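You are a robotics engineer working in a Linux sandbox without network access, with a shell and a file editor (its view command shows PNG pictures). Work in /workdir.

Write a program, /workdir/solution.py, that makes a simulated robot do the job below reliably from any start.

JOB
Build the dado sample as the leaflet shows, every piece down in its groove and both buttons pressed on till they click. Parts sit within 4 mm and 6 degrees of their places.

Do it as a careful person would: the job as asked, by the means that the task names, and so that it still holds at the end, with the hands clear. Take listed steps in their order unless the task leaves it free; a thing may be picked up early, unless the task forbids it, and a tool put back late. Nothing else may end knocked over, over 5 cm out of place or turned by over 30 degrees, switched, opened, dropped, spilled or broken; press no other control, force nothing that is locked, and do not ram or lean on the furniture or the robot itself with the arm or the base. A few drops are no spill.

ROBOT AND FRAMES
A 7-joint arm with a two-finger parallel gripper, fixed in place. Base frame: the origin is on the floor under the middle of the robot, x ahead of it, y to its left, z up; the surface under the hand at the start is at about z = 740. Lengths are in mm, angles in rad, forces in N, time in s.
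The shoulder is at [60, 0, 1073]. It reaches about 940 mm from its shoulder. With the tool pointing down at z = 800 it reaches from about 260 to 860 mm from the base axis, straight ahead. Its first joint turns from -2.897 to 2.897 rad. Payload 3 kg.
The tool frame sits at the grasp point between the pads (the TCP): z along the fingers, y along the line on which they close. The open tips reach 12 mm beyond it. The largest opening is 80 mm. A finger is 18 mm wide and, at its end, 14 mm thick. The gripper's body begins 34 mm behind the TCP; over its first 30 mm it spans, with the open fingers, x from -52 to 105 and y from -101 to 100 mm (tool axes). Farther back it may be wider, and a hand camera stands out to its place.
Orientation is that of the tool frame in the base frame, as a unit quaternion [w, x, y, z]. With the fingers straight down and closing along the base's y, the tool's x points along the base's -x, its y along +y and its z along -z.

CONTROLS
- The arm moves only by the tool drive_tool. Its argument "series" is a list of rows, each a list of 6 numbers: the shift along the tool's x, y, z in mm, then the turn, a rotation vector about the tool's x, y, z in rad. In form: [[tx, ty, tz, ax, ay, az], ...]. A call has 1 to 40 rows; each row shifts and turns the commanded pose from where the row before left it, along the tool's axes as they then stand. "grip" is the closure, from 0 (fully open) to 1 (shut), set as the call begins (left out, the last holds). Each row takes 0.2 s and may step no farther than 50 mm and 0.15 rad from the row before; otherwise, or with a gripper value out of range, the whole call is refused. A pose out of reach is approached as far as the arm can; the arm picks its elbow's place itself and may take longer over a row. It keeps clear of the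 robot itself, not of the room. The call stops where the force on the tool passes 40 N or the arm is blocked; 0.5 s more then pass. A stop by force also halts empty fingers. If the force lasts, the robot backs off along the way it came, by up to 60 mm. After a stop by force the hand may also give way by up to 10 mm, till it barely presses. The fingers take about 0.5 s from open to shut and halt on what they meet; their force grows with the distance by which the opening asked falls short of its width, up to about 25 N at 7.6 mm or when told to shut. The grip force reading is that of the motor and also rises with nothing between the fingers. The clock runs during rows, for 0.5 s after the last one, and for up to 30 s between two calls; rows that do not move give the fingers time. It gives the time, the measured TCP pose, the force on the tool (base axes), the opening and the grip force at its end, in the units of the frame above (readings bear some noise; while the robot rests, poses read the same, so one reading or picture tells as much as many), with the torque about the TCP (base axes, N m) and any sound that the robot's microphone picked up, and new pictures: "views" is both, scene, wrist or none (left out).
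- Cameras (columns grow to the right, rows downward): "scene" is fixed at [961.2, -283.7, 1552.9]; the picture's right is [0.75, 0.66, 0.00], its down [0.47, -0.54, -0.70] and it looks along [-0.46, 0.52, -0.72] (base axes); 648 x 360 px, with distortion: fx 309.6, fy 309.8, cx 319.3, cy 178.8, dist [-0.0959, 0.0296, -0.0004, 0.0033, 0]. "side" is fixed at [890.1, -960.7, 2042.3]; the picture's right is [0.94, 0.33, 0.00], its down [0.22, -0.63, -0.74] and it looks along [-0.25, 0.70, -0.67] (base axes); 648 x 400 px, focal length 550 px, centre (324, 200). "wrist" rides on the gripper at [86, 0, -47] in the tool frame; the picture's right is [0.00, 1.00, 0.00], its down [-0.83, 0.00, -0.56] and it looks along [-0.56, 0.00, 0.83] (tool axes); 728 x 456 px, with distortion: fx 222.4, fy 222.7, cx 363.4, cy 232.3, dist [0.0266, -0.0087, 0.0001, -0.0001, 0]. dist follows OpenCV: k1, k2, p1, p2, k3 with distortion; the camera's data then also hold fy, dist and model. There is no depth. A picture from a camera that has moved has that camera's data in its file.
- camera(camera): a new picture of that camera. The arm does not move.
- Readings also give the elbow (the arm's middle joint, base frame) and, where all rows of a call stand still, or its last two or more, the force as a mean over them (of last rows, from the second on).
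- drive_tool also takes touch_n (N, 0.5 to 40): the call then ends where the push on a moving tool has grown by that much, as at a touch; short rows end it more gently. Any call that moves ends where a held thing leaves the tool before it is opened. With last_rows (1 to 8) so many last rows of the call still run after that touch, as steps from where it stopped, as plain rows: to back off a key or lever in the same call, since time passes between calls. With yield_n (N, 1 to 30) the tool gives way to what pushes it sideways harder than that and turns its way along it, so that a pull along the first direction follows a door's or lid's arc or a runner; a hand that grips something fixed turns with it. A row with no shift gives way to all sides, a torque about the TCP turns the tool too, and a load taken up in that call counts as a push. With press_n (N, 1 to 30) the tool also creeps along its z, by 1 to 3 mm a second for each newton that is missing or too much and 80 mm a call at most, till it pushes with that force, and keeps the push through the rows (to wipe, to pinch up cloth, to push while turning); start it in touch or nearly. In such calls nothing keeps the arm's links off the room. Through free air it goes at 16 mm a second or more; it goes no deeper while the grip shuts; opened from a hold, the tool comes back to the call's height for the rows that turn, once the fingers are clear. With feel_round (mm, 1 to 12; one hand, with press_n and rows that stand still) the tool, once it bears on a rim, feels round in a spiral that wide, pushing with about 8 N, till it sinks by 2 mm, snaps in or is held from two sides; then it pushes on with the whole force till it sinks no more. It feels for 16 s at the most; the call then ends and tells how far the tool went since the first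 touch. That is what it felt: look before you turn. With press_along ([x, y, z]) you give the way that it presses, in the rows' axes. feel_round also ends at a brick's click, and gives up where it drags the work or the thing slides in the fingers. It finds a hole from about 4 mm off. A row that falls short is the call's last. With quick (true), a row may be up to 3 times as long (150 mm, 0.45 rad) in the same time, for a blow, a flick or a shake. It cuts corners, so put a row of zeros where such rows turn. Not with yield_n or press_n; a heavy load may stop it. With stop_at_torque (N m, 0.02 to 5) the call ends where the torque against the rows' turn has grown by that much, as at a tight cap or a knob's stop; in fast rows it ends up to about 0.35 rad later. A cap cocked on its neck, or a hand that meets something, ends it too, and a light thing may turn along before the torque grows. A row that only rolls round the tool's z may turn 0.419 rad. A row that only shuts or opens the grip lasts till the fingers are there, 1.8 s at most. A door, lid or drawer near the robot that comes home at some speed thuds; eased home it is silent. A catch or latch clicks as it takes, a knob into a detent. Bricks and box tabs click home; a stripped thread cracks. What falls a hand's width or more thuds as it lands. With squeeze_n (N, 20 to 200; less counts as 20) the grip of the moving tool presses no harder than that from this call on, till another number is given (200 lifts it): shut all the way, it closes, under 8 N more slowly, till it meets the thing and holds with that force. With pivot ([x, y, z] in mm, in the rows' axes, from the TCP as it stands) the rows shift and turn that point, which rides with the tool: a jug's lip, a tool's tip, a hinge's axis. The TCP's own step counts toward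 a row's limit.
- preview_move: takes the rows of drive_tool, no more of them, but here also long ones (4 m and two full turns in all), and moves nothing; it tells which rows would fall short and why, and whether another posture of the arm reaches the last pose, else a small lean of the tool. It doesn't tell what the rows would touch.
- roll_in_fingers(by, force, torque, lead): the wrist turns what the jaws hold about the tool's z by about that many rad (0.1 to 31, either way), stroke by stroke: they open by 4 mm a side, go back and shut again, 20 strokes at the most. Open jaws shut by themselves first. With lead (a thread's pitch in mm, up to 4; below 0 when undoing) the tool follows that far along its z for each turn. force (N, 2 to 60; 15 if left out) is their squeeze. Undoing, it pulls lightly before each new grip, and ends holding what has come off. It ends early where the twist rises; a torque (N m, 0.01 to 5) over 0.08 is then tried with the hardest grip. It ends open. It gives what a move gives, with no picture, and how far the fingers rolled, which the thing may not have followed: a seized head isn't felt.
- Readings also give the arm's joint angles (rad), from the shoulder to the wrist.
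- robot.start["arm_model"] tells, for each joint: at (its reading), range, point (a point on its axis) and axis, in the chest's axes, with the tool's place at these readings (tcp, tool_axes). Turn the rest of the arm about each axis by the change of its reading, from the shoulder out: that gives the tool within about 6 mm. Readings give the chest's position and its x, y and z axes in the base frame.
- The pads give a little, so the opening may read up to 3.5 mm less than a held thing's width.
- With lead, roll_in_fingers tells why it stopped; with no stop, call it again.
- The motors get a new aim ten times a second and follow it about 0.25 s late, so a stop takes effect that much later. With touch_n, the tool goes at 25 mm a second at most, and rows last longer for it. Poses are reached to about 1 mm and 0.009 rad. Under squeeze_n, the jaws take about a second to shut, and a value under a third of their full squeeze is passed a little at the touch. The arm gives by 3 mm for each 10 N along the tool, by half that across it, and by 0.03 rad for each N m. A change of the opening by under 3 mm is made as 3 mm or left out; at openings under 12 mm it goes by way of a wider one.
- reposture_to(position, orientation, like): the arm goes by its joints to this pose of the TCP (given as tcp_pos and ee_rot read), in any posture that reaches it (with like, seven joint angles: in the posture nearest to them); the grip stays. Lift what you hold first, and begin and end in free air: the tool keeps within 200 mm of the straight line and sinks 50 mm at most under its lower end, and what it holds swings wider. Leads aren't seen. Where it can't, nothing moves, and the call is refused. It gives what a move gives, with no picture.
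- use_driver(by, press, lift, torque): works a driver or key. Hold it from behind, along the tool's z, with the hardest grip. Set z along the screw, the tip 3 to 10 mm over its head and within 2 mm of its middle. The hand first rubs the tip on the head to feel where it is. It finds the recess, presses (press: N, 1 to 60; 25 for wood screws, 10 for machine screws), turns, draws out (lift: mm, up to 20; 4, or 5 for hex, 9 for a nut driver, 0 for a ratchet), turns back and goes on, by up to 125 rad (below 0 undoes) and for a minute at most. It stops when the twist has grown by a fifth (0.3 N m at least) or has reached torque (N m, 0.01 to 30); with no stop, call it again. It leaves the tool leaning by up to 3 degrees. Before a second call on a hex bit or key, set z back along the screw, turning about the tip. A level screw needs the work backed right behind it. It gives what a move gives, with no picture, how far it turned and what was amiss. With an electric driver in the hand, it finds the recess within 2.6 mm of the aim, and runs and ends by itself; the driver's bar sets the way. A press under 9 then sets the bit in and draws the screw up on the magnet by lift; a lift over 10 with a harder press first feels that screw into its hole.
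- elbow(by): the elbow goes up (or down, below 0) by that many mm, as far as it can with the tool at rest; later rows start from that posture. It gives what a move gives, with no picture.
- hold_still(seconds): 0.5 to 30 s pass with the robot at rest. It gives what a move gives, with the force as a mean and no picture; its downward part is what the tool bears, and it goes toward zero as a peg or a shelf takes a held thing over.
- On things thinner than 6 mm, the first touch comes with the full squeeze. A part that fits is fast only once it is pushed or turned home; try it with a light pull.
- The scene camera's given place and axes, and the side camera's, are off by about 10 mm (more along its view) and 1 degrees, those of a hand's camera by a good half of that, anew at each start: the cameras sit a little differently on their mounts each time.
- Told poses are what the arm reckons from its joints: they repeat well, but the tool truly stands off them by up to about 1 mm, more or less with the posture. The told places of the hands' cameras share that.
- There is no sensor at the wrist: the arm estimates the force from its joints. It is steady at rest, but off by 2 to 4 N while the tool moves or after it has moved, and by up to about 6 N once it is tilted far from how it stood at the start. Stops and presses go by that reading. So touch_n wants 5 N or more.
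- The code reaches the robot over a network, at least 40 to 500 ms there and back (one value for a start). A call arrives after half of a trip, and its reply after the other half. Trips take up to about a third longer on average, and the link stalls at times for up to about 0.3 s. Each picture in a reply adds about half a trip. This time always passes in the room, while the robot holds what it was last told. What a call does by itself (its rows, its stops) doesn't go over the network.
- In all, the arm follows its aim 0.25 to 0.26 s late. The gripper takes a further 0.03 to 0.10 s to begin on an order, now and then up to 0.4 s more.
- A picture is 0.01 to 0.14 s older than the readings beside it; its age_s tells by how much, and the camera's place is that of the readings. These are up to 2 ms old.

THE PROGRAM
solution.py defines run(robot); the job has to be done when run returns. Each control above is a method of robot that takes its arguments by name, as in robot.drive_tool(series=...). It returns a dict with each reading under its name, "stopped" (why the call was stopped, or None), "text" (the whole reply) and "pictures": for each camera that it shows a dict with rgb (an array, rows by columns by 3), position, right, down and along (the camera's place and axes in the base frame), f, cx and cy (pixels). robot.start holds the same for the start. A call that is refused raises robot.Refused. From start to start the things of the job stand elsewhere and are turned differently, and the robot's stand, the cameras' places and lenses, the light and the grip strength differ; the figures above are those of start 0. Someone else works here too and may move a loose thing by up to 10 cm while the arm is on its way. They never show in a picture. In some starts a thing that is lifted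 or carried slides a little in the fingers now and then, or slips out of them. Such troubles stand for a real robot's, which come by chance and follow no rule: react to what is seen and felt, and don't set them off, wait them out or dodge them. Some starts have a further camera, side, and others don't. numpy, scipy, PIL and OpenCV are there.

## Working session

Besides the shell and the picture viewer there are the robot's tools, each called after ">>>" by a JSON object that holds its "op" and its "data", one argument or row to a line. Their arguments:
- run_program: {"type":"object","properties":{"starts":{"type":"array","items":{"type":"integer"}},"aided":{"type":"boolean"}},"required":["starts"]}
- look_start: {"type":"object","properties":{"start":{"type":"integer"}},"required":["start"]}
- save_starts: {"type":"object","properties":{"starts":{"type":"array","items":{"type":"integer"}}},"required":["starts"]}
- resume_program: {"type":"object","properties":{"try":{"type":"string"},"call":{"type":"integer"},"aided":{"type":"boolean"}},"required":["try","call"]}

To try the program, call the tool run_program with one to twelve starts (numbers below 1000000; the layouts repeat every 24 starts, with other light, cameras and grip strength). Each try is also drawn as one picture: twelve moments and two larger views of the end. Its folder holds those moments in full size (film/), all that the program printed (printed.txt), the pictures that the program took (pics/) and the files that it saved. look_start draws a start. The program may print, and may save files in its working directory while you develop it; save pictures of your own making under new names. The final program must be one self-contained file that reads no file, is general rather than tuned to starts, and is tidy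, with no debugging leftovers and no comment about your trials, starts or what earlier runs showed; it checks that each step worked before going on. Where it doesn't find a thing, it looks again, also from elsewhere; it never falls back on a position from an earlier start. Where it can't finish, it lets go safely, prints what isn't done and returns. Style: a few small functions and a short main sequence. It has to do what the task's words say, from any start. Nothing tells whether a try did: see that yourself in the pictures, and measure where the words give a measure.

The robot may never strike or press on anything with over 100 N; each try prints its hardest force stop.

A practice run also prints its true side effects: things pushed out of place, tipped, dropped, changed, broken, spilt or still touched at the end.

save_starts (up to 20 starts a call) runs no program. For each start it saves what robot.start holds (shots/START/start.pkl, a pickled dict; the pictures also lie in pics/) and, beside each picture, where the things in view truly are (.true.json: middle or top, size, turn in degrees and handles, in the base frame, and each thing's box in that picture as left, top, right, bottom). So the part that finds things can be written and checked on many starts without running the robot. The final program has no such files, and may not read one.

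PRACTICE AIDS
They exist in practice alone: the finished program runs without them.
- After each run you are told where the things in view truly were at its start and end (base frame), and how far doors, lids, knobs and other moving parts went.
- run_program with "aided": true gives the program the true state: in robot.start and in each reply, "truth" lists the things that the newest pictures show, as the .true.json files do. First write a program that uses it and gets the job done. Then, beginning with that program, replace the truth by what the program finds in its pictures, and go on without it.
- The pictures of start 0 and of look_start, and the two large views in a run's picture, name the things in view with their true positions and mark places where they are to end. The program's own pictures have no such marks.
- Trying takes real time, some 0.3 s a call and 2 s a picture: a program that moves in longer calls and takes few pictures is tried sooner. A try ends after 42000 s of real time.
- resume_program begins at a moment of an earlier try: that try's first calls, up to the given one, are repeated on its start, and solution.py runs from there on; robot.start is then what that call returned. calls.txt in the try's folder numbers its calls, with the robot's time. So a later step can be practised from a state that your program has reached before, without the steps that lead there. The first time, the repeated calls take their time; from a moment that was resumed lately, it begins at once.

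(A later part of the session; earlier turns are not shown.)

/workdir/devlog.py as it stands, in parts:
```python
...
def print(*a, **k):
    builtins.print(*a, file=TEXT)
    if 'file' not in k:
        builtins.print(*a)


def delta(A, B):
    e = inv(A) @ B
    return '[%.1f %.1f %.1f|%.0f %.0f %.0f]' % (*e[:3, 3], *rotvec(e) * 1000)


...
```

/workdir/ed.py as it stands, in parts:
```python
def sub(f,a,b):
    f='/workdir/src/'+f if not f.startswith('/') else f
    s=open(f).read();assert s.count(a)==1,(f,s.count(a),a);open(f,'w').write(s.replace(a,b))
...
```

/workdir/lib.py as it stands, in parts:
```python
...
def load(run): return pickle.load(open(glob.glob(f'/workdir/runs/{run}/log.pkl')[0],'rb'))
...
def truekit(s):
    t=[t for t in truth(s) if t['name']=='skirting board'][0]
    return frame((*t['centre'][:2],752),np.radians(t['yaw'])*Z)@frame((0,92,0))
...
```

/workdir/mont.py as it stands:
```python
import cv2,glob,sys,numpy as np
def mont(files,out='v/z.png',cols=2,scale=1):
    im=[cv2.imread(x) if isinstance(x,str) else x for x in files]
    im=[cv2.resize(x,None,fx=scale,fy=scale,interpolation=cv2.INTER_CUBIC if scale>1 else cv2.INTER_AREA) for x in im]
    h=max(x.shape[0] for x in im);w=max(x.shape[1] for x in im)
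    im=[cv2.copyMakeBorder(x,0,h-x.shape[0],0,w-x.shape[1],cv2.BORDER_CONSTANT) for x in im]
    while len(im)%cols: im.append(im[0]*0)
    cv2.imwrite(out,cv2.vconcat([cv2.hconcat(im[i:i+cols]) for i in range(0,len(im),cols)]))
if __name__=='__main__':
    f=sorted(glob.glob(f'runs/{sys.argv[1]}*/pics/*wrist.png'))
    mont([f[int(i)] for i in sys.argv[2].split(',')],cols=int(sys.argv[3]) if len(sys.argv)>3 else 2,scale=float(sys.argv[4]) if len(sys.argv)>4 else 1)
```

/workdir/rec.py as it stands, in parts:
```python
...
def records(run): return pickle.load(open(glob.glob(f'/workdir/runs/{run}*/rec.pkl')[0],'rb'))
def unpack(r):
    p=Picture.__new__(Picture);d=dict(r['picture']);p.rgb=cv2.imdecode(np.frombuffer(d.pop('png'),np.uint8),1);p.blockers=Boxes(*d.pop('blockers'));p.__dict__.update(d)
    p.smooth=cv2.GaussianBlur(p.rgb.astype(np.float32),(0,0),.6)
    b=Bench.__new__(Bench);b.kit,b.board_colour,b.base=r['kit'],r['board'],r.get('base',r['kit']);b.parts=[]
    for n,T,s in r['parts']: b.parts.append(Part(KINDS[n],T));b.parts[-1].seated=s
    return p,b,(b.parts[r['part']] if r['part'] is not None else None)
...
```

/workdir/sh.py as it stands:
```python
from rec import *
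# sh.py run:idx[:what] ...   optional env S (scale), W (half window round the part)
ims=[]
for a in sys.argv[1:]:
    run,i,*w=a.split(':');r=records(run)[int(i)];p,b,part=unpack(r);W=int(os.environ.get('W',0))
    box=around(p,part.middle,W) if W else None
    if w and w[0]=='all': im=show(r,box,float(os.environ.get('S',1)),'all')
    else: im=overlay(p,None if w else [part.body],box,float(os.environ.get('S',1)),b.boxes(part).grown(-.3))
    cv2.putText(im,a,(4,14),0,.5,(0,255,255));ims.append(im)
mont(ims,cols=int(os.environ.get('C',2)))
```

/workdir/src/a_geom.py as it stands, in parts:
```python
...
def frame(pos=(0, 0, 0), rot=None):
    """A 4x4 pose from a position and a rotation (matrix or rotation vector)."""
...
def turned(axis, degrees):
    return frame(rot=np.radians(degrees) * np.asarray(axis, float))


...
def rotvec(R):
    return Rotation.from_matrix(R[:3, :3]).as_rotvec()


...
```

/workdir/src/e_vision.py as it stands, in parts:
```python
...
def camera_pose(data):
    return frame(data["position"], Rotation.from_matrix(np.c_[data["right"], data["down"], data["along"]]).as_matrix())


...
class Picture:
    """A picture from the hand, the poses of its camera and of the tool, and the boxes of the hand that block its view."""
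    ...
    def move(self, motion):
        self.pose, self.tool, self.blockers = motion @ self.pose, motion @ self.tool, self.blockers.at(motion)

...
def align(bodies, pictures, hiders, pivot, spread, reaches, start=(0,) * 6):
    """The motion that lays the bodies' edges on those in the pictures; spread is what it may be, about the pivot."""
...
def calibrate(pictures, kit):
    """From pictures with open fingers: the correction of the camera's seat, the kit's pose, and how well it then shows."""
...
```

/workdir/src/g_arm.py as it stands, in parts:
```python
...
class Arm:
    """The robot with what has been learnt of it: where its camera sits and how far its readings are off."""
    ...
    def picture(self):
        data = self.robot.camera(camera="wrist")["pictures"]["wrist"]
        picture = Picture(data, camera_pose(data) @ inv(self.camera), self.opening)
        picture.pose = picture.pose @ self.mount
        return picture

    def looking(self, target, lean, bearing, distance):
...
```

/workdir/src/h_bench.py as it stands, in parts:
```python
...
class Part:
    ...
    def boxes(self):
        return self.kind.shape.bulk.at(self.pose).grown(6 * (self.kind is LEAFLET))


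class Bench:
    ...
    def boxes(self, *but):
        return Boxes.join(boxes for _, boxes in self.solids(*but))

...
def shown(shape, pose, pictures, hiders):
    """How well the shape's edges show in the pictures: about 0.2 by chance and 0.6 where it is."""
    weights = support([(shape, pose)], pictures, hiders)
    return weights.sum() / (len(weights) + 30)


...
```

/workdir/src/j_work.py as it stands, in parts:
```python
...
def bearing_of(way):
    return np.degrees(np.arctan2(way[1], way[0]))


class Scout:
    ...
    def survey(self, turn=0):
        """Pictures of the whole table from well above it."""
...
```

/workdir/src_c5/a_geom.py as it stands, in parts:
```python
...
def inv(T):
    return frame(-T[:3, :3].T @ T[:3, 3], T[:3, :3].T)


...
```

View /workdir/v/z.png

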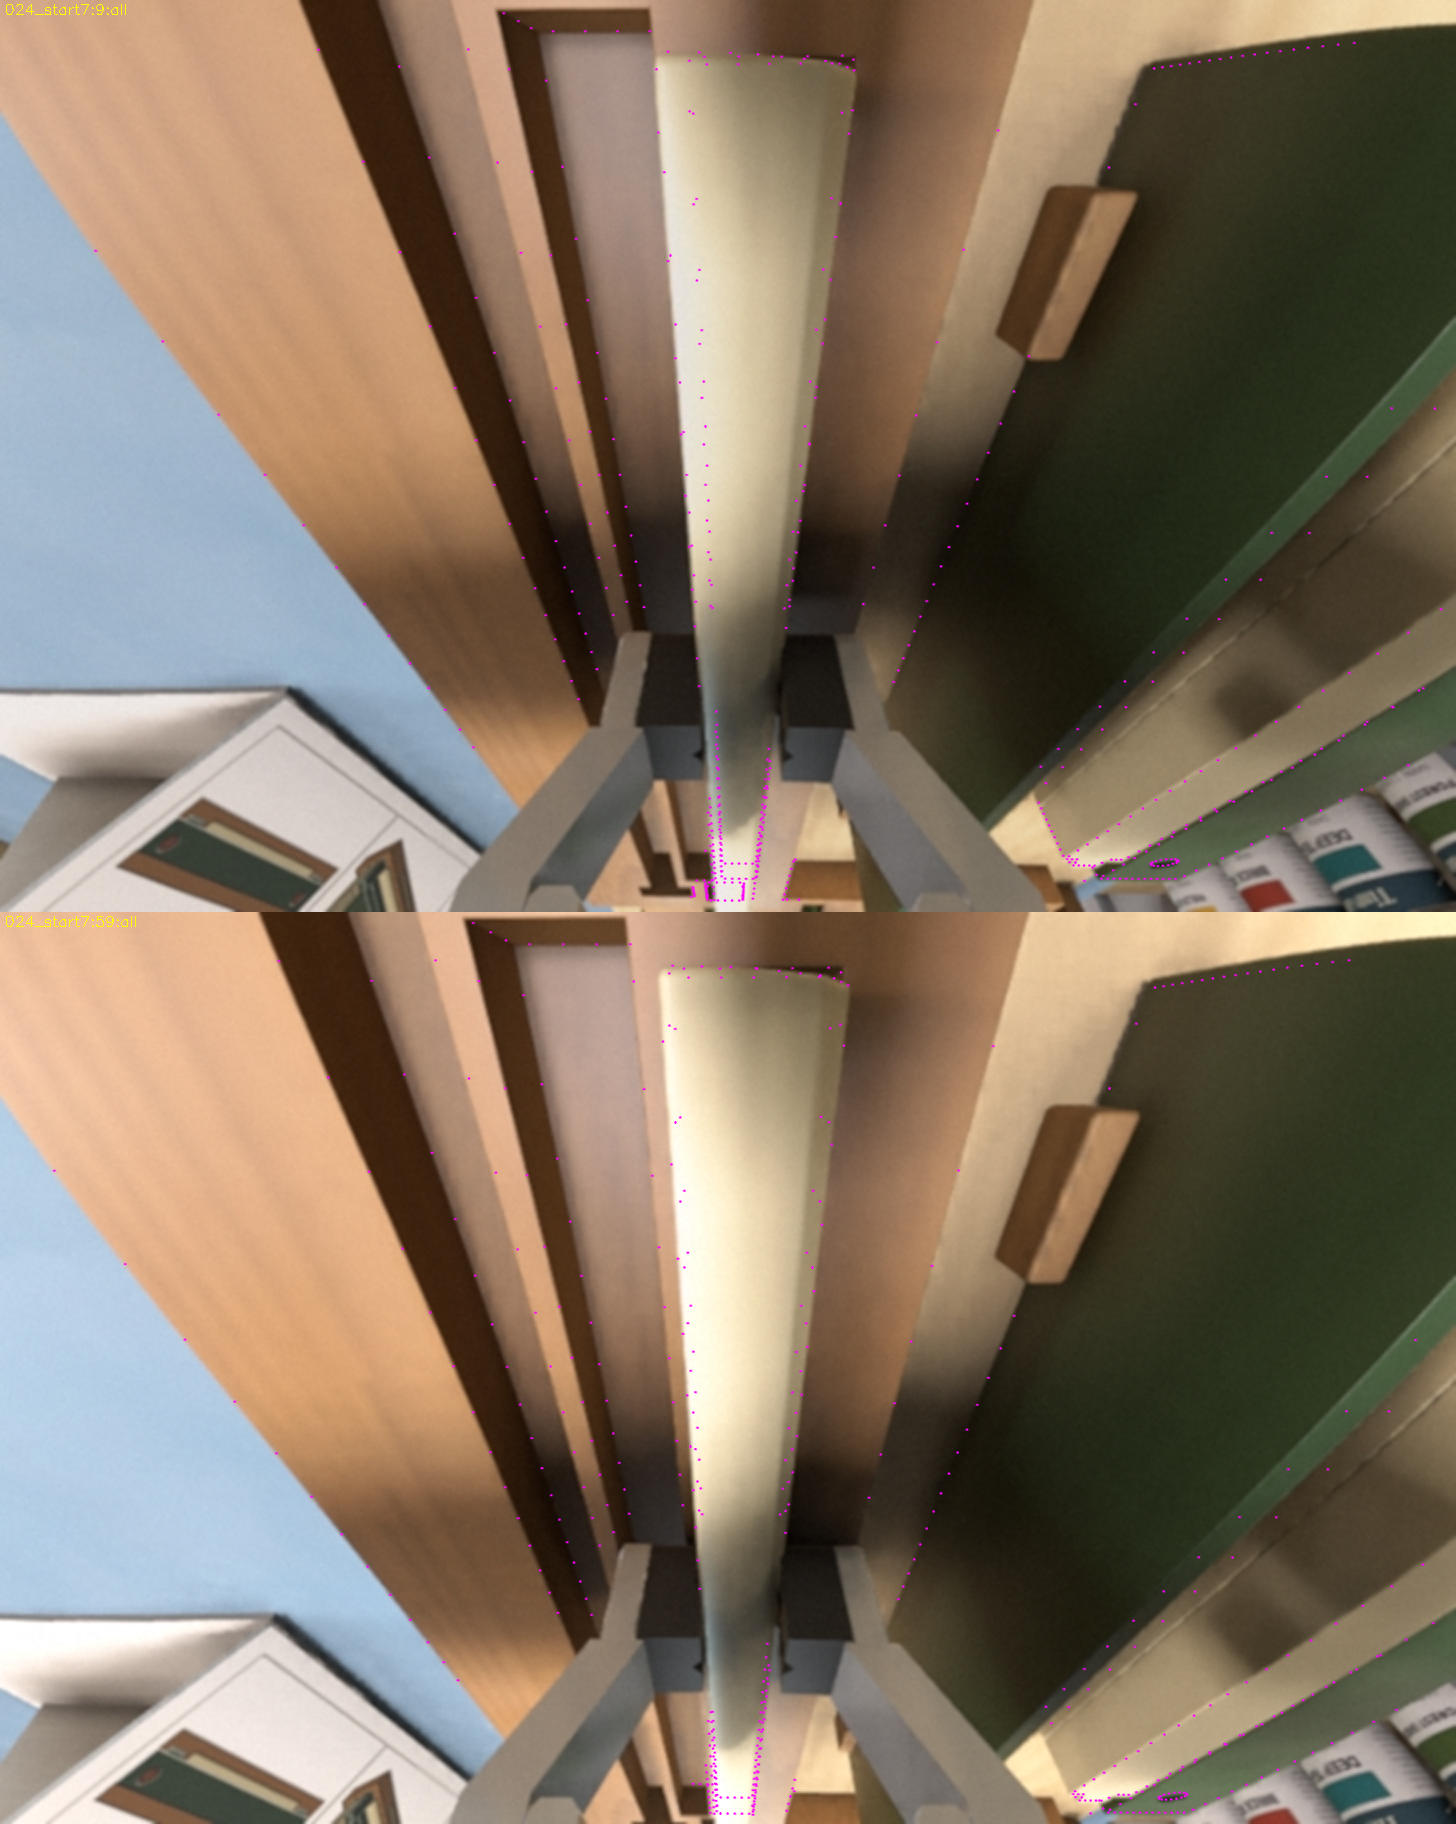

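```bash
cd /workdir; export OMP_NUM_THREADS=1; python - <<'E'
from rec import *
R=records('024_start7')
for i in (8,9,10,11,57,58,59,60,85,86,87):
    p,b,part=unpack(R[i]);e=inv(b.base)@part.pose
    print(i,R[i]['tag'],R[i]['n'],'part',e[:3,3].round(2),(rotvec(e)*1000).round(1),'tool',(inv(b.base)@p.tool)[:3,3].round(2),'cam',(inv(b.base)@p.pose)[:3,3].round(1),'grasp',R[i]['grasp'][:3,3].round(2),(rotvec(R[i]['grasp']@turned(Y,180))*1000).round(0), 'told',(inv(R[i]['drift'])@p.tool)[:3,3].round(1))
E
awk '$2>434 && $2<450' runs/024_start7/calls.log | cut -c1-200 | sed 's/ q [-0-9. ]* at/ at/'
```

```text
8 held 55 part [ -0.29 -32.81  50.4 ] [ -1.9 -25.8  -1.2] tool [ 50.96 -32.73  70.1 ] cam [127.4 -30.7 107.6] grasp [-51.02   0.12  20.28] [  58.    0. 3141.] told [487.7 486.9 822.6]
9 held 70 part [ -1.01 -31.88  30.01] [-5.4  4.1 -2.7] tool [ 50.77 -31.78  48.06] cam [128.1 -29.7  83.5] grasp [-51.08   0.14  19.96] [  -52.    -0. -3141.] told [488.5 487.7 800.7]
10 held 72 part [ -0.99 -31.91  38.75] [-5.4  3.  -1.5] tool [ 50.78 -31.77  57.1 ] cam [128.2 -29.6  92.3] grasp [-50.99   0.11  20.43] [  -59.    -0. -3141.] told [488.5 487.7 809.7]
11 held 76 part [ -0.49 -30.65  29.84] [-4.9  2.4 -2. ] tool [ 51.28 -30.49  48.03] cam [128.7 -28.4  83.4] grasp [-51.04   0.16  20.16] [  -56.    -0. -3141.] told [489.8 488.1 800.7]
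57 held 307 part [ -0.44 -29.65  29.1 ] [ 3.7  1.9 -1.3] tool [ 51.06 -29.6   48.49] cam [127.8 -27.8  85.3] grasp [-51.12   0.2   20.38] [  27.    0. 3141.] told [490.5 488.7 801.2]
58 held 309 part [ -0.72 -29.89  39.58] [ 0.2 10.5 -1.1] tool [ 51.   -29.79  58.61] cam [128.1 -27.8  94.6] grasp [-51.13   0.17  20.59] [  31.    0. 3141.] told [490.2 489.1 811.4]
59 held 316 part [ -0.76 -33.66  24.71] [-4.2  1.2 -1.7] tool [ 50.78 -33.51  44.07] cam [127.5 -31.4  80.8] grasp [-51.14   0.15  20.4 ] [  -30.    -0. -3141.] told [487.5 486.6 796.8]
60 after 325 part [  0.8  -34.13  24.03] [-6.3 -2.6 -2.5] tool [  1.26 -93.93 142.3 ] cam [   3.5 -177.5  158.2] grasp [-51.14   0.15  20.4 ] [  -30.    -0. -3141.] told [409.2 477.7 894.8]
85 held 466 part [ -0.85 -13.05  30.15] [-0.1  0.8  3.4] tool [ 53.84 -12.88  68.49] cam [130.  -10.5 106.5] grasp [-54.55   0.    38.54] [   4.    0. 3141.] told [504.1 499.3 821.1]
86 held 468 part [ -0.6  -13.24  39.33] [-0.5  0.6  2.1] tool [ 54.03 -13.16  77.93] cam [130.1 -10.9 116.1] grasp [-54.53  -0.04  38.74] [   3.    0. 3141.] told [504.2 498.6 830.8]
87 held 472 part [ -0.33 -16.83  21.45] [-0.8  4.2  0.5] tool [ 54.66 -16.75  58.6 ] cam [130.8 -14.4  96.6] grasp [-54.83  -0.08  37.38] [    0.     0. -3140.] told [502.2 495.5 811.2]
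306 434.4 drive 8 [ 0.3  0.  11.5] {'touch_n': 6} at [489.5, 487.4, 801.0] F [0.2, 0.5, -0.1] w 12.7 stopped in row 7: the force on the tool changed by as much a
308 436.3 drive 1 [ -0.2  -0.  -10.5] {} at [489.0, 487.2, 811.1] F [0.7, -1.5, -1.4] w 12.7 
310 438.7 drive 3 [ 0.1 -0.   4.1] {'touch_n': 6} at [489.1, 487.2, 807.3] F [0.0, -0.5, -0.9] w 12.7 
311 439.9 drive 3 [0.  3.  2.5] {'touch_n': 10} at [487.4, 485.1, 804.9] F [1.7, -0.7, -0.7] w 12.7 
312 441.1 drive 3 [-0.3  0.3  0.1] {'touch_n': 10} at [486.9, 484.8, 804.7] F [1.2, -1.1, 0.1] w 12.7 
313 442.4 drive 3 [-0.3 -0.3 -0.2] {'touch_n': 10} at [486.7, 485.6, 804.7] F [2.0, -0.8, -0.4] w 12.7 
314 443.7 drive 3 [ 0.5  0.2 -0.3] {'touch_n': 10} at [486.8, 485.2, 805.1] F [2.1, -1.4, 0.0] w 12.7 
315 446.1 drive 8 [ 0.2 -0.1 11.5] {'touch_n': 6} at [486.5, 484.8, 796.5] F [-0.8, -1.8, 0.9] w 12.7 stopped in row 8: the force on the tool changed by as much 
317 448.8 drive 5 [ 0.8  0.  -0.5] {} at [487.2, 484.4, 796.3] F [-1.1, -2.7, 1.3] w 12.7 
```

```bash
cd /workdir; export OMP_NUM_THREADS=1; cat > t31.py <<'E'
from rec import *
import re
for s in (0,2,3,4,7,12):
    run='024_start%d'%s;R=records(run);calls={}
    for l in open(f'runs/{run}/calls.log'):
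        m=re.match(r'(\d+) .* at (\[.*?\]) F',l)
        if m: calls[int(m[1])]=np.array(eval(m[2]))
    rows=[]
    for r in R:
        if r['tag'] in('held','hover') and r['n']-1 in calls:
            T=inv(r['drift'])@r['picture']['tool'];d=T[:3,3]-calls[r['n']-1];rows.append(np.r_[d,d@T[:3,:3],bearing_of(T[:3,0])])
    rows=np.array(rows);print(s,len(rows),'base',rows[:,:3].mean(0).round(2),rows[:,:3].std(0).round(2),'tool',rows[:,3:6].mean(0).round(2),rows[:,3:6].std(0).round(2))
    st=pickle.load(open(f'shots/{s}/start.pkl','rb'));A=Arm(type('R',(),dict(start=st)));print('   start cam',A.camera[:3,3].round(2),st['ee_rot'],st['tcp_pos'],st['pictures']['wrist'].get('age_s'))
    L=survey(s)
    for r in L[1:4]:
        A.reply=r;c=inv(A.told)@camera_pose(r['pictures']['wrist']);print('   survey',c[:3,3].round(2),(rotvec(inv(A.camera)@c)*1000).round(1),r['ee_rot'])
E
python t31.py
```

```text
0 178 base [-2.18 -0.16 -0.22] [0.22 0.2  0.2 ] tool [-1.4   1.68  0.22] [0.23 0.18 0.2 ]
   start cam [ 86.8   -0.67 -47.9 ] [0.0, 0.001, 1.0, 0.0] [266.9, 381.5, 1035.9] 0.116
   survey [ 86.88   0.63 -47.05] [ 0.3 -0.1  0.1] [-0.229, -0.373, 0.894, -0.095]
   survey [ 86.63   0.46 -47.53] [ 0.   0.2 -1. ] [-0.116, -0.377, 0.916, -0.075]
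   survey [ 85.93  -1.12 -47.43] [ 1.  -1.2 -1.3] [-0.255, 0.391, 0.884, 0.007]
2 90 base [-0.19 -1.2   0.06] [0.86 0.63 0.17] tool [-0.16  0.96 -0.07] [0.84 0.97 0.22]
   start cam [ 86.   -1.  -47.6] [0.0, 0.0, 1.0, 0.0] [194.5, 339.5, 996.4] 0.033
   survey [ 86.95  -0.59 -46.93] [ 0.  -1.4  1. ] [-0.231, -0.369, 0.895, -0.094]
   survey [ 86.76  -0.65 -47.37] [ 0.6 -1.5  0.7] [-0.118, -0.376, 0.916, -0.073]
   survey [ 84.86  -0.89 -47.61] [ 0.2 -0.9  0.7] [-0.252, 0.392, 0.885, 0.005]
3 94 base [-0.56 -0.82 -0.07] [0.65 0.44 0.17] tool [-0.15  0.7   0.06] [0.49 0.91 0.2 ]
   start cam [ 86.    -0.8  -47.77] [0.001, 0.0, 1.0, -0.001] [337.4, 445.5, 1101.8] 0.027
   survey [ 86.7   -0.19 -47.14] [-1.4 -0.7  0.5] [-0.229, -0.37, 0.895, -0.095]
   survey [ 86.82  -0.1  -47.71] [ 0.1 -1.1 -1.3] [-0.119, -0.376, 0.916, -0.074]
   survey [ 85.41  -1.23 -47.56] [ 0.3 -0.7 -0.8] [-0.255, 0.389, 0.885, 0.005]
4 68 base [-0.61 -0.06 -0.18] [0.73 0.67 0.37] tool [-0.83  0.1   0.22] [0.56 0.64 0.24]
   start cam [ 86.8  -0.2 -47.8] [0.0, 0.0, 1.0, 0.0] [542.7, -37.7, 1027.8] 0.079
   survey [ 86.02   0.59 -47.56] [-0.5  0.1  0.3] [-0.188, -0.583, 0.772, -0.173]
   survey [ 86.51   0.56 -47.63] [ 0.5 -0.3  0.7] [-0.116, -0.376, 0.916, -0.076]
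   survey [ 86.27  -0.62 -47.31] [ 1.3 -0.4 -0. ] [-0.254, 0.391, 0.884, 0.006]
7 165 base [1.01 1.08 0.15] [0.32 0.59 0.24] tool [-0.51 -1.2   0.2 ] [0.36 0.76 0.52]
   start cam [ 85.5   0.9 -47.7] [0.0, 0.0, 1.0, 0.0] [18.0, 557.1, 1065.7] 0.099
   survey [ 84.93   0.6  -48.08] [-1.2  1.2 -0.2] [-0.229, -0.371, 0.895, -0.096]
   survey [ 84.98   0.57 -47.52] [-2.  -0.3 -0.1] [-0.118, -0.377, 0.916, -0.075]
   survey [ 86.39   1.   -47.47] [-0.3 -2.7 -1.1] [-0.26, 0.382, 0.885, 0.052]
12 28 base [-0.65 -2.24 -0.17] [0.15 0.12 0.16] tool [1.13 2.04 0.17] [0.14 0.13 0.16]
   start cam [ 85.7   -1.2  -47.53] [-0.001, 0.0, 1.0, 0.0] [405.7, -44.3, 1014.0] 0.043
   survey [ 86.86  -0.61 -47.26] [ 1.1 -0.2 -0.6] [-0.229, -0.368, 0.896, -0.093]
   survey [ 86.65  -0.9  -47.34] [ 1.6  0.5 -1.7] [-0.118, -0.376, 0.916, -0.074]
   survey [ 84.95  -0.63 -47.87] [0.4 2.  0.2] [-0.253, 0.39, 0.886, 0.006]
```

```bash
cd /workdir; export OMP_NUM_THREADS=1; cat lib.py | sed -n 1,23p; sed -n 50,62p lib.py; cat > t32.py <<'E'
from lib import *
# per start: joint fit of mount+kit with picture positions = camera-derived + k*(told - camera-derived)
M0=None
for name in sys.argv[1:]:
    L=load(name);s=int(name.split('start')[1]);A=Arm(type('R',(),dict(start=L[0])));M=A.camera.copy();M[:3,3]=(86,0,-47.5)
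    out=[]
    for k in (-1,-.5,0,.5,1,1.5,2):
        P=[];D=[]
        for r in L[1:]:
            if 'wrist' not in r.get('pictures',{}): continue
            d=r['pictures']['wrist'];T=camera_pose(d)@inv(M);off=np.array(r['tcp_pos'])-T[:3,3];D.append(off)
            p=Picture(d,T,80);p.move(frame(k*off));P.append(p)
        mount,kit,merit=calibrate(P,truekit(s))
        out.append(merit)
    print(name,len(P),np.round(out,3),np.abs(D).max(0).round(1),flush=True)
E
ls runs | head -12; python t32.py 008_start0 008_start7 008_start2 009_start12 008_start4 005_start0
```

```text
import pickle,glob,json,time,sys,os
from mont import mont
for n in ['a_geom','b_shapes','b2_kit','b3_parts','c_arm','e_vision','f_find','g_arm','h_bench','i_plan','j_work']:
    if os.path.exists(f'/workdir/src/{n}.py'): exec(compile(open(f'/workdir/src/{n}.py').read(),f'src/{n}.py','exec'))
np.set_printoptions(suppress=True,precision=2,linewidth=200)
def load(run): return pickle.load(open(glob.glob(f'/workdir/runs/{run}/log.pkl')[0],'rb'))
def survey(s): return load(f'00[89]_start{s}')
def tcp(r):
    q=r['ee_rot']; return frame(r['tcp_pos'],Rotation.from_quat([*q[1:],q[0]]).as_matrix())
def wpics(log):
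    out=[]
    for r in log:
        if 'wrist' not in r['pictures']: continue
        out.append(Picture(r['pictures']['wrist'],tcp(r),r['gripper_width']))
    return out
def truth(s):
    th={}
    for f in glob.glob(f'/workdir/shots/{s}/pics/*.true.json'):
        for t in json.load(open(f))['things']: th[(t['name'],tuple(t['centre']))]=t
    return list(th.values())
def truekit(s):
    t=[t for t in truth(s) if t['name']=='skirting board'][0]
    return frame((*t['centre'][:2],752),np.radians(t['yaw'])*Z)@frame((0,92,0))
def calibrated(s):
    f=f'/workdir/cache/cal{s}.pkl'
    log=survey(s);P=wpics(log)
    if os.path.exists(f): m,K=pickle.load(open(f,'rb'))
    else:
        K0,_=spot_board(P)
        R=[calibrate(P,K0@frame((0,d,0))) for d in (-15,0,15)]
        m,K,_=max(R,key=lambda r:r[2]); pickle.dump((m,K),open(f,'wb'))
    for p in P: p.pose=p.pose@m
    return P,m,K
exec(open('/workdir/devlog.py').read().replace('def LOG','def LOG0').replace('def print','def print0'));np.set_printoptions(precision=2)
def LOG(*a): pass
003_start4
004_start0
005_start0
006_start3
007_start11
008_start0
008_start1
008_start10
008_start11
008_start2
008_start3
008_start4
008_start0 7 [0.41 0.43 0.44 0.45 0.45 0.44 0.43] [1.2 0.8 0.2]
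008_start7 7 [0.35 0.36 0.36 0.37 0.37 0.37 0.37] [0.5 1.4 0.4]
008_start2 7 [0.4  0.4  0.41 0.41 0.41 0.41 0.4 ] [0.6 1.5 0.2]
009_start12 7 [0.3  0.3  0.3  0.31 0.31 0.31 0.31] [0.6 1.6 0.3]
008_start4 7 [0.4  0.41 0.41 0.42 0.42 0.42 0.42] [1.3 0.2 0.2]Traceback (most recent call last):
  File "/workdir/t32.py", line 5, in <module>
    L=load(name);s=int(name.split('start')[1]);A=Arm(type('R',(),dict(start=L[0])));M=A.camera.copy();M[:3,3]=(86,0,-47.5)
                                                 ~~~^^^^^^^^^^^^^^^^^^^^^^^^^^^^^^^
  File "src/g_arm.py", line 19, in __init__
    self.robot, self.reply, self.joints = robot, robot.start, Kinematics(robot.start)
                                                              ~~~~~~~~~~^^^^^^^^^^^^^
  File "src/c_arm.py", line 28, in __init__
    model = start["arm_model"]
            ~~~~~^^^^^^^^^^^^^
KeyError: 'arm_model'
```

```bash
cd /workdir; export OMP_NUM_THREADS=1; cat ed.py
python - <<'E'
from ed import *
sub('g_arm.py','''        data = self.robot.camera(camera="wrist")["pictures"]["wrist"]
        picture = Picture(data, camera_pose(data) @ inv(self.camera), self.opening)
        picture.pose = picture.pose @ self.mount
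        return picture
''','''        """A picture from the hand. Its place is taken from the tool's, with which the camera's told place doesn't quite agree."""
        self.reply = {**self.reply, **self.robot.camera(camera="wrist")}
        data = self.reply["pictures"]["wrist"]
        tool = frame(self.reply["tcp_pos"], (camera_pose(data) @ inv(self.camera))[:3, :3])
        picture = Picture(data, tool, self.opening)
        picture.pose = tool @ self.camera @ self.mount
        return picture
''')
E
grep -n "SLID" runs/02[0-4]_start*/log.txt | cut -c1-150 | head -60
```

```text
def sub(f,a,b):
    f='/workdir/src/'+f if not f.startswith('/') else f
    s=open(f).read();assert s.count(a)==1,(f,s.count(a),a);open(f,'w').write(s.replace(a,b))
def cut(f,a,b,new):
    """replace from the start of a up to the start of b (None: the end)"""
    f='/workdir/src/'+f if not f.startswith('/') else f
    s=open(f).read();assert s.count(a)==1,(f,s.count(a),a);i=s.index(a);j=len(s) if b is None else s.index(b,i+1);open(f,'w').write(s[:i]+new+s[j:])
runs/021_start4/log.txt:75: 617  582 #35 held plint 0.44 [2.9 -0.4 -1.7|1 -8 -1] SLID base 0.30 [0.0 0.8 0.0|-0 -0 6]
runs/022_start0/log.txt:33: 228  214 #19 held skirt 0.38 [1.3 -0.0 -0.2|-0 -46 -0] SLID base 0.28 [-0.9 -0.5 0.0|0 0 -2]
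runs/022_start4/log.txt:77: 617  538 #37 held plint 0.41 [5.1 -0.3 2.6|1 -84 -0] SLID base 0.34 [0.0 1.0 0.0|0 -0 2]
runs/022_start4/log.txt:151:1260 1134 #77 held beadb 0.17 [12.4 0.0 -2.7|-0 84 0] SLID base 0.36 [0.4 -0.0 0.0|0 0 -2]
runs/024_start0/log.txt:47: 419  337 #27 held shoe  0.42 [0.0 0.0 -0.0|0 -0 -0] SLID base 0.33 [-0.6 -0.4 0.0|-0 -0 -2]
runs/024_start2/log.txt:220:2088 1529 #116 held butto 0.23 [0.0 0.0 0.0|-0 -0 0] SLID base 0.35 [0.7 -0.9 0.0|0 0 -4]
runs/024_start3/log.txt:235:2412 1917 #130 held butto 0.22 [-9.5 0.0 5.8|-0 118 -0] SLID base 0.32 [0.6 -1.0 0.0|0 0 -5]
runs/024_start3/log.txt:244:2491 1999 #136 held butto 0.24 [-0.0 0.0 0.0|-0 0 0] SLID base 0.34 [0.7 -1.0 0.0|0 0 -4]
runs/024_start7/log.txt:31: 423  171 #17 held shoe  0.43 [0.0 0.0 0.0|0 -0 -0] SLID base 0.35 [0.6 1.1 0.0|0 0 0]
runs/024_start7/log.txt:284:2192 1676 #166 held plint 0.48 [-0.0 0.0 0.0|-0 0 -0] SLID base 0.21 [-10.3 1.2 0.0|0 0 4]
```

```bash
cd /workdir; export OMP_NUM_THREADS=1; sed -n '/peck chair/,$p' runs/024_start2/log.txt | cut -c6-160 | head -34; sed -n '/peck chair/,$p' runs/024_start4/log.txt | cut -c6-160 | grep -E "held|peck|press|Try"
```

```text
1399    peck chair 28 (0, 0, 0) [0.2 0.0 30.7|-3 -2 -2] -> [1.5 0.6 -1.1|-3 5 -2] -0.2 True
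1408 #105 after chair 0 0.59 [0.1 0.0 -0.1|-10 -0 -1] 0.59 0.21 0.22 0.12
1438 #108 locate butto 2.4 @(-142,-299,-3) tilt 0 yaw 107 moved 0.1
1438    plan butto lean 10/10 gap 3.6/3.6 at [ 0. -1. 17.] w22 @(-156,-1,185) tilt 0 yaw 90
1448 #109 hover butto 0.35 0.23 [0.0 0.1 -0.0|-0 0 10]
1453    down butto [-0.5 0.2 0.8|-4 -4 0] None 30.2
1454    grip butto [-0.6 0.2 0.8|-4 -4 0] 21.0 30.3
1466 #110 held butto 0.18 [-0.6 0.0 -1.7|-0 -0 -0]  base 0.31 [0.6 -0.6 0.0|0 0 -3]
g again: the button doesn't show in the fingers
1473 #111 held butto 0.19 [-0.6 0.0 -1.8|-0 -0 -0]  base 0.01 [0.6 -0.6 0.0|0 0 -3]
1499 #114 locate butto 2.1 @(-2,-159,9) tilt 0 yaw 179 moved 1.8
1499    plan butto lean 0/0 gap 5.0/5.0 at [ 0.  0. 17.] w22 @(-155,-0,185) tilt 0 yaw 90
1511 #115 hover butto 0.35 0.21 [0.1 -0.1 0.0|-0 -0 -22]
1518    down butto [0.8 -0.2 -0.6|-3 -2 -0] None 33.7
1519    grip butto [1.0 -0.5 -0.6|1 3 1] 21.1 30.1
1529 #116 held butto 0.23 [0.0 0.0 0.0|-0 -0 0] SLID base 0.35 [0.7 -0.9 0.0|0 0 -4]
1541    peck butto 10 (0, 0, 0) [-0.1 -0.2 12.6|1 -2 1] -> [0.8 -0.4 1.2|0 -0 2] 1.2 True
1553    press butto 15 [-0.1 1.0 -2.2|-5 2 2] [1.3, 1.0, 2.2] snap
1576 #119 locate butto 2.4 @(418,-201,9) tilt 0 yaw 71 moved 0.3
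1576    plan butto lean 0/0 gap 5.0/5.0 at [ 0.  0. 17.] w22 @(157,-2,185) tilt 0 yaw 90
1586 #120 hover butto 0.41 0.14 [0.1 -0.0 0.0|0 -0 -25]
1594    down butto [0.0 -0.2 -0.8|-6 1 5] None 34.4
1596    grip butto [0.0 -0.2 -0.8|-6 1 5] 20.7 30.2
1604 #121 held butto 0.18 [0.1 0.0 0.1|-0 0 -0]  base 0.01 [0.7 -0.9 0.0|0 0 -4]
g again: the button doesn't show in the fingers
1612 #122 held butto 0.26 [0.3 0.0 -0.0|-0 0 -0]  base 0.04 [0.7 -0.9 0.0|0 0 -4]
1620    floor butto [0.1 0.8 0.1|-4 -3 -3] True
1639 #125 locate butto 2.2 @(4,-158,9) tilt 0 yaw 19 moved 0.5
1639    plan butto lean 0/0 gap 5.0/5.0 at [ 0.  0. 17.] w22 @(157,-2,185) tilt 0 yaw 90
1652 #126 hover butto 0.32 0.23 [-0.0 0.2 -0.0|-0 -0 -5]
1657    down butto [-0.2 -0.3 -0.6|2 0 -4] None 34.4
1658    grip butto [-0.2 -0.3 -0.6|2 0 -4] 21.0 29.6
1665 #127 held butto 0.20 [0.0 0.0 -0.2|-0 0 -0]  base 0.01 [0.7 -0.9 0.0|0 0 -4]
g again: the button doesn't show in the fingers
1339    peck chair 28 (0, 0, 0) [0.0 0.2 30.9|-3 -2 -1] -> [0.0 0.9 0.0|-3 1 -1] 0.3 True
1401 #102 held butto 0.20 [-0.1 -0.0 -0.1|0 -0 -0]  base 0.39 [0.4 -0.2 0.0|0 -0 -1]
1409 #103 held butto 0.21 [0.2 0.0 -0.7|-0 -0 -0]  base 0.19 [0.4 -0.2 0.0|0 -0 -1]
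1452 #108 held butto 0.26 [-2.6 -0.0 0.9|0 -11 0]  base 0.38 [0.3 -0.1 0.0|0 -0 -1]
1463    peck butto 10 (0, 0, 0) [0.2 0.1 12.1|1 3 2] -> [0.6 -0.4 1.0|-1 2 2] 1.0 True
1481    press butto 15 [0.1 1.4 -2.3|1 -0 -4] [-0.6, 1.8, -0.3] snap
1526 #113 held butto 0.26 [-0.5 -0.0 -0.7|0 0 -0]  base 0.18 [1.3 0.5 0.0|0 -0 -1]
1544    peck butto 10 (0, 0, 0) [-0.1 -0.1 12.7|-1 1 -4] -> [0.0 0.1 2.4|-1 1 -4] 2.4 True
1556    press butto 15 [0.1 1.0 -4.0|-0 -1 0] [-0.4, 0.9, 1.4] None
1567    press butto 26 [-0.2 0.4 -2.8|-4 -4 2] [-0.5, 2.3, 3.0] snap
```

```bash
cd /workdir; export OMP_NUM_THREADS=1; S=1 C=2 python sh.py 024_start2:110:all 024_start2:116:all 024_start2:121:all 024_start3:130:all 024_start7:165:all 024_start7:166:all
```

```text
(no output)
```

View /workdir/v/z.png

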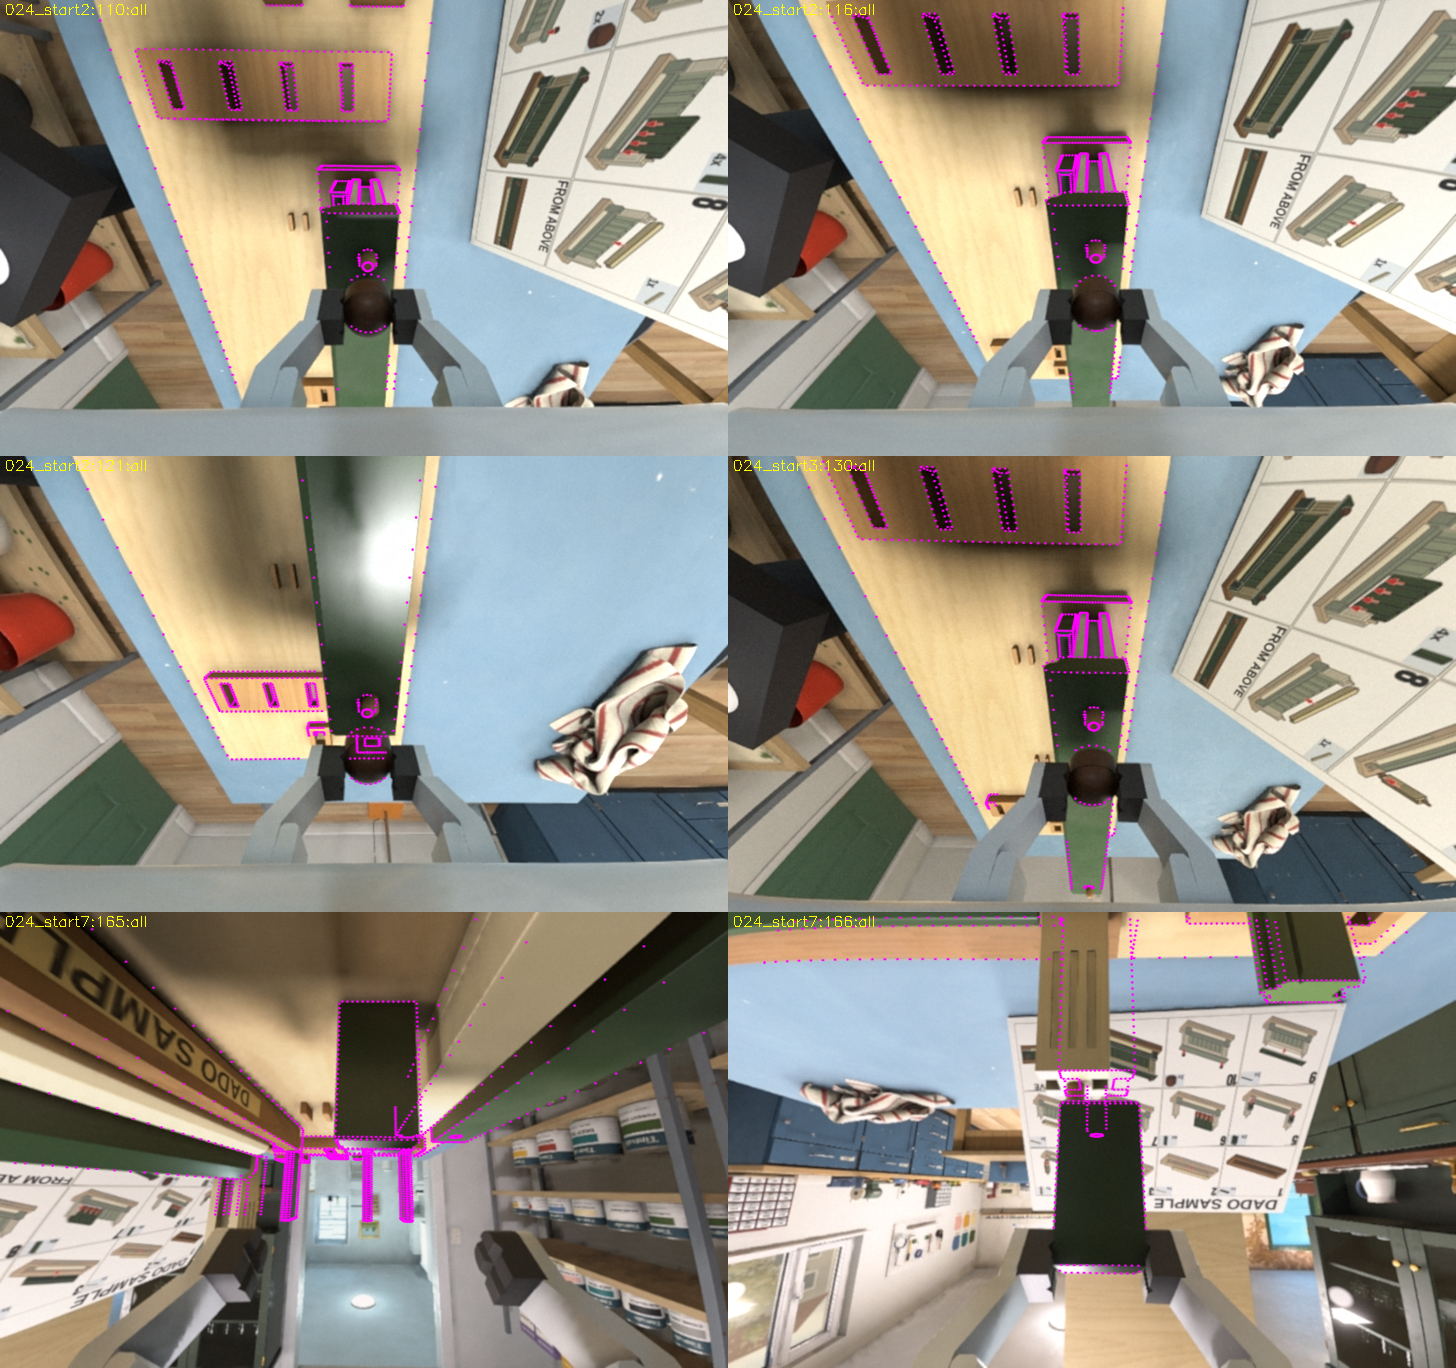

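```bash
cd /workdir; export OMP_NUM_THREADS=1; grep -nE "held plint|Trying|plan " runs/024_start7/log.txt | sed 's/held plint//' | awk '{print}' | cut -c1-140 | sed -n '8,14p;36,42p;62,80p'; cat > t33.py <<'E'
from rec import *
def hyps(bench, part, picture):
    shape, tool, hiders, fits = part.kind.shape, picture.tool, bench.boxes(part), []
    for spread in ((0.7, 0.2, 1, 0.002, 0.006, 0.002),(1,.2,1.5,.002,.03,.002)):
        pose = align([(shape, part.pose)], [picture], hiders, tool, spread, (8, 6, 4, 4, 3, 3, 2, 1.5)) @ part.pose
        print('    ',spread,'%.2f'%shown(shape, pose, [picture], hiders),delta(np.eye(4),inv(tool)@pose@inv(part.pose)@tool))
for run,i in (('024_start0',27),('024_start7',17),('022_start0',19),('021_start4',35),('022_start4',37),('022_start4',77)):
    R=records(run);p,b,part=unpack(R[i]);print(run,i,R[i-1]['tag'],delta(np.eye(4),R[i]['grasp']@inv(R[i-1]['grasp'])) if R[i-1]['tag']=='held' else '')
    if R[i-1]['tag']=='held':
        part.pose=p.tool@R[i-1]['grasp'];hyps(b,part,p)
E
python t33.py
```

```text
157:1190  782    plan plint lean -45/-45 gap 12.0/-15.6 at [ 0. -6. 58.] w31 @(-156,-27,51) tilt 0 yaw 0 BLOCKED by bead
158:1191  782    plan beadb lean 0/0 gap 12.0/12.0 at [  0.   0. 115.] w40 @(404,-222,61) tilt 0 yaw 60
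164:1245  831    plan plint lean -45/-45 gap 12.0/6.3 at [ 0. -6. 58.] w31 @(-156,-27,51) tilt 0 yaw 0
168:1270  860 #103  0.38 [0.1 0.2 -0.2|-1 1 1]  base 0.37 [0.8 0.4 0.0|0 0 1]
170:1289  877 #104  0.44 [2.0 -0.1 -1.2|0 -11 -0]  base 0.22 [0.6 0.8 0.0|0 0 0]
172:1300  884 #105  0.34 [0.3 0.2 -0.3|-1 1 1]  base 0.21 [0.5 1.2 0.0|0 0 -0]
174:1317  894 #106  0.33 [0.4 0.1 -0.4|-0 1 0]  base 0.19 [0.2 1.4 0.0|0 0 2]
220:1663 1187 #130  0.35 [0.5 0.1 -0.9|-0 -4 0]  base 0.16 [-4.8 1.6 0.0|0 0 1]
222:1671 1194 #131  0.40 [0.8 0.1 1.1|-1 13 1]  base 0.12 [-4.8 1.6 0.0|0 0 1]
224:1693 1214 #132  0.34 [0.4 0.0 -0.8|-0 1 0]  base 0.13 [-4.8 1.6 0.0|0 0 1]
226:1710 1222 #133  0.34 [0.5 -0.0 -0.9|-0 1 0]  base 0.12 [-4.8 1.6 0.0|0 0 1]
228:1721 1228 #134  0.38 [0.6 0.1 1.1|-0 9 0]  base 0.17 [-5.6 1.5 0.0|0 0 1]
230:1731 1236 #135  0.37 [0.5 -0.0 -0.9|-0 1 0]  base 0.13 [-5.6 1.5 0.0|0 0 1]
232:Trying again: the plinth block doesn't go in
274:2098 1584 #160  0.37 [1.2 0.0 -1.1|-0 -6 0]  base 0.16 [-10.0 1.7 0.0|0 0 2]
276:Trying again: the plinth block doesn't go in
277:2128 1608 #161  0.48 [2.5 -0.1 1.3|0 16 -0]  base 0.18 [-10.0 1.7 0.0|0 0 2]
280:2162 1643    plan plint lean -45/-45 gap 8.8/6.3 at [ 0. -6. 58.] w31 @(-166,-26,51) tilt 0 yaw 0
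284:2192 1676 #166  0.48 [-0.0 0.0 0.0|-0 0 -0] SLID base 0.21 [-10.3 1.2 0.0|0 0 4]
286:2210 1692 #167  0.39 [-0.1 -0.1 0.0|-0 0 0]  base 0.13 [-10.3 1.2 0.0|0 0 4]
288:2225 1703 #168  0.40 [0.2 -0.1 -0.1|0 1 -0]  base 0.13 [-10.3 1.2 0.0|0 0 4]
290:2236 1712 #169  0.40 [0.2 -0.1 -0.1|0 1 -0]  base 0.14 [-10.3 1.2 0.0|0 0 4]
292:2245 1718 #170  0.41 [0.2 -0.1 -0.1|0 1 -0]  base 0.15 [-12.3 0.8 0.0|0 0 2]
294:2269 1738 #171  0.40 [0.2 -0.1 -0.1|0 1 -0]  base 0.13 [-12.3 0.8 0.0|0 0 2]
296:2278 1744 #172  0.39 [-0.0 -0.1 -0.0|0 1 -0]  base 0.11 [-12.3 0.8 0.0|0 0 2]
298:2292 1755 #173  0.39 [-0.1 -0.1 0.0|0 0 -0]  base 0.13 [-12.3 0.8 0.0|0 0 2]
300:2304 1764 #174  0.41 [0.1 -0.1 -0.1|0 1 -0]  base 0.12 [-12.3 0.8 0.0|0 0 2]
302:2320 1777 #175  0.40 [-0.3 -0.1 0.1|0 5 -0]  base 0.15 [-12.9 1.5 0.0|0 0 6]
304:2329 1783 #176  0.40 [-0.1 -0.1 0.0|0 0 -0]  base 0.13 [-12.9 1.5 0.0|0 0 6]
306:2341 1790 #177  0.39 [-0.2 -0.1 0.1|0 -0 -0]  base 0.14 [-12.9 1.5 0.0|0 0 6]
308:2365 1810 #178  0.39 [0.1 -0.2 -0.0|0 1 -0]  base 0.14 [-12.9 1.5 0.0|0 0 6]
310:2375 1817 #179  0.40 [-0.2 -0.1 0.0|0 0 -0]  base 0.20 [-12.7 1.6 0.0|0 0 7]
312:Trying again: the plinth block doesn't go in
024_start0 27 held [-10.9 0.2 8.2|0 -1 0]
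     (0.7, 0.2, 1, 0.002, 0.006, 0.002) 0.45 [0.1 0.2 1.0|0 1 1]
     (1, 0.2, 1.5, 0.002, 0.03, 0.002) 0.47 [0.1 0.2 1.1|0 3 1]
024_start7 17 held [-0.1 -0.0 0.5|0 9 1]
     (0.7, 0.2, 1, 0.002, 0.006, 0.002) 0.42 [-0.0 0.0 0.2|0 2 1]
     (1, 0.2, 1.5, 0.002, 0.03, 0.002) 0.43 [-0.0 0.0 0.3|0 5 1]
022_start0 19 held [0.3 0.0 0.0|0 -28 0]
     (0.7, 0.2, 1, 0.002, 0.006, 0.002) 0.27 [0.1 -0.0 0.5|-0 -1 0]
     (1, 0.2, 1.5, 0.002, 0.03, 0.002) 0.39 [0.2 -0.0 -0.3|-0 -29 0]
021_start4 35 hover 
022_start4 37 hover 
022_start4 77 held [12.8 -0.0 -2.4|-1 82 0]
     (0.7, 0.2, 1, 0.002, 0.006, 0.002) 0.00 [0.0 -0.0 0.0|0 -0 -0]
     (1, 0.2, 1.5, 0.002, 0.03, 0.002) 0.00 [0.0 -0.0 0.0|0 -0 -0]
```

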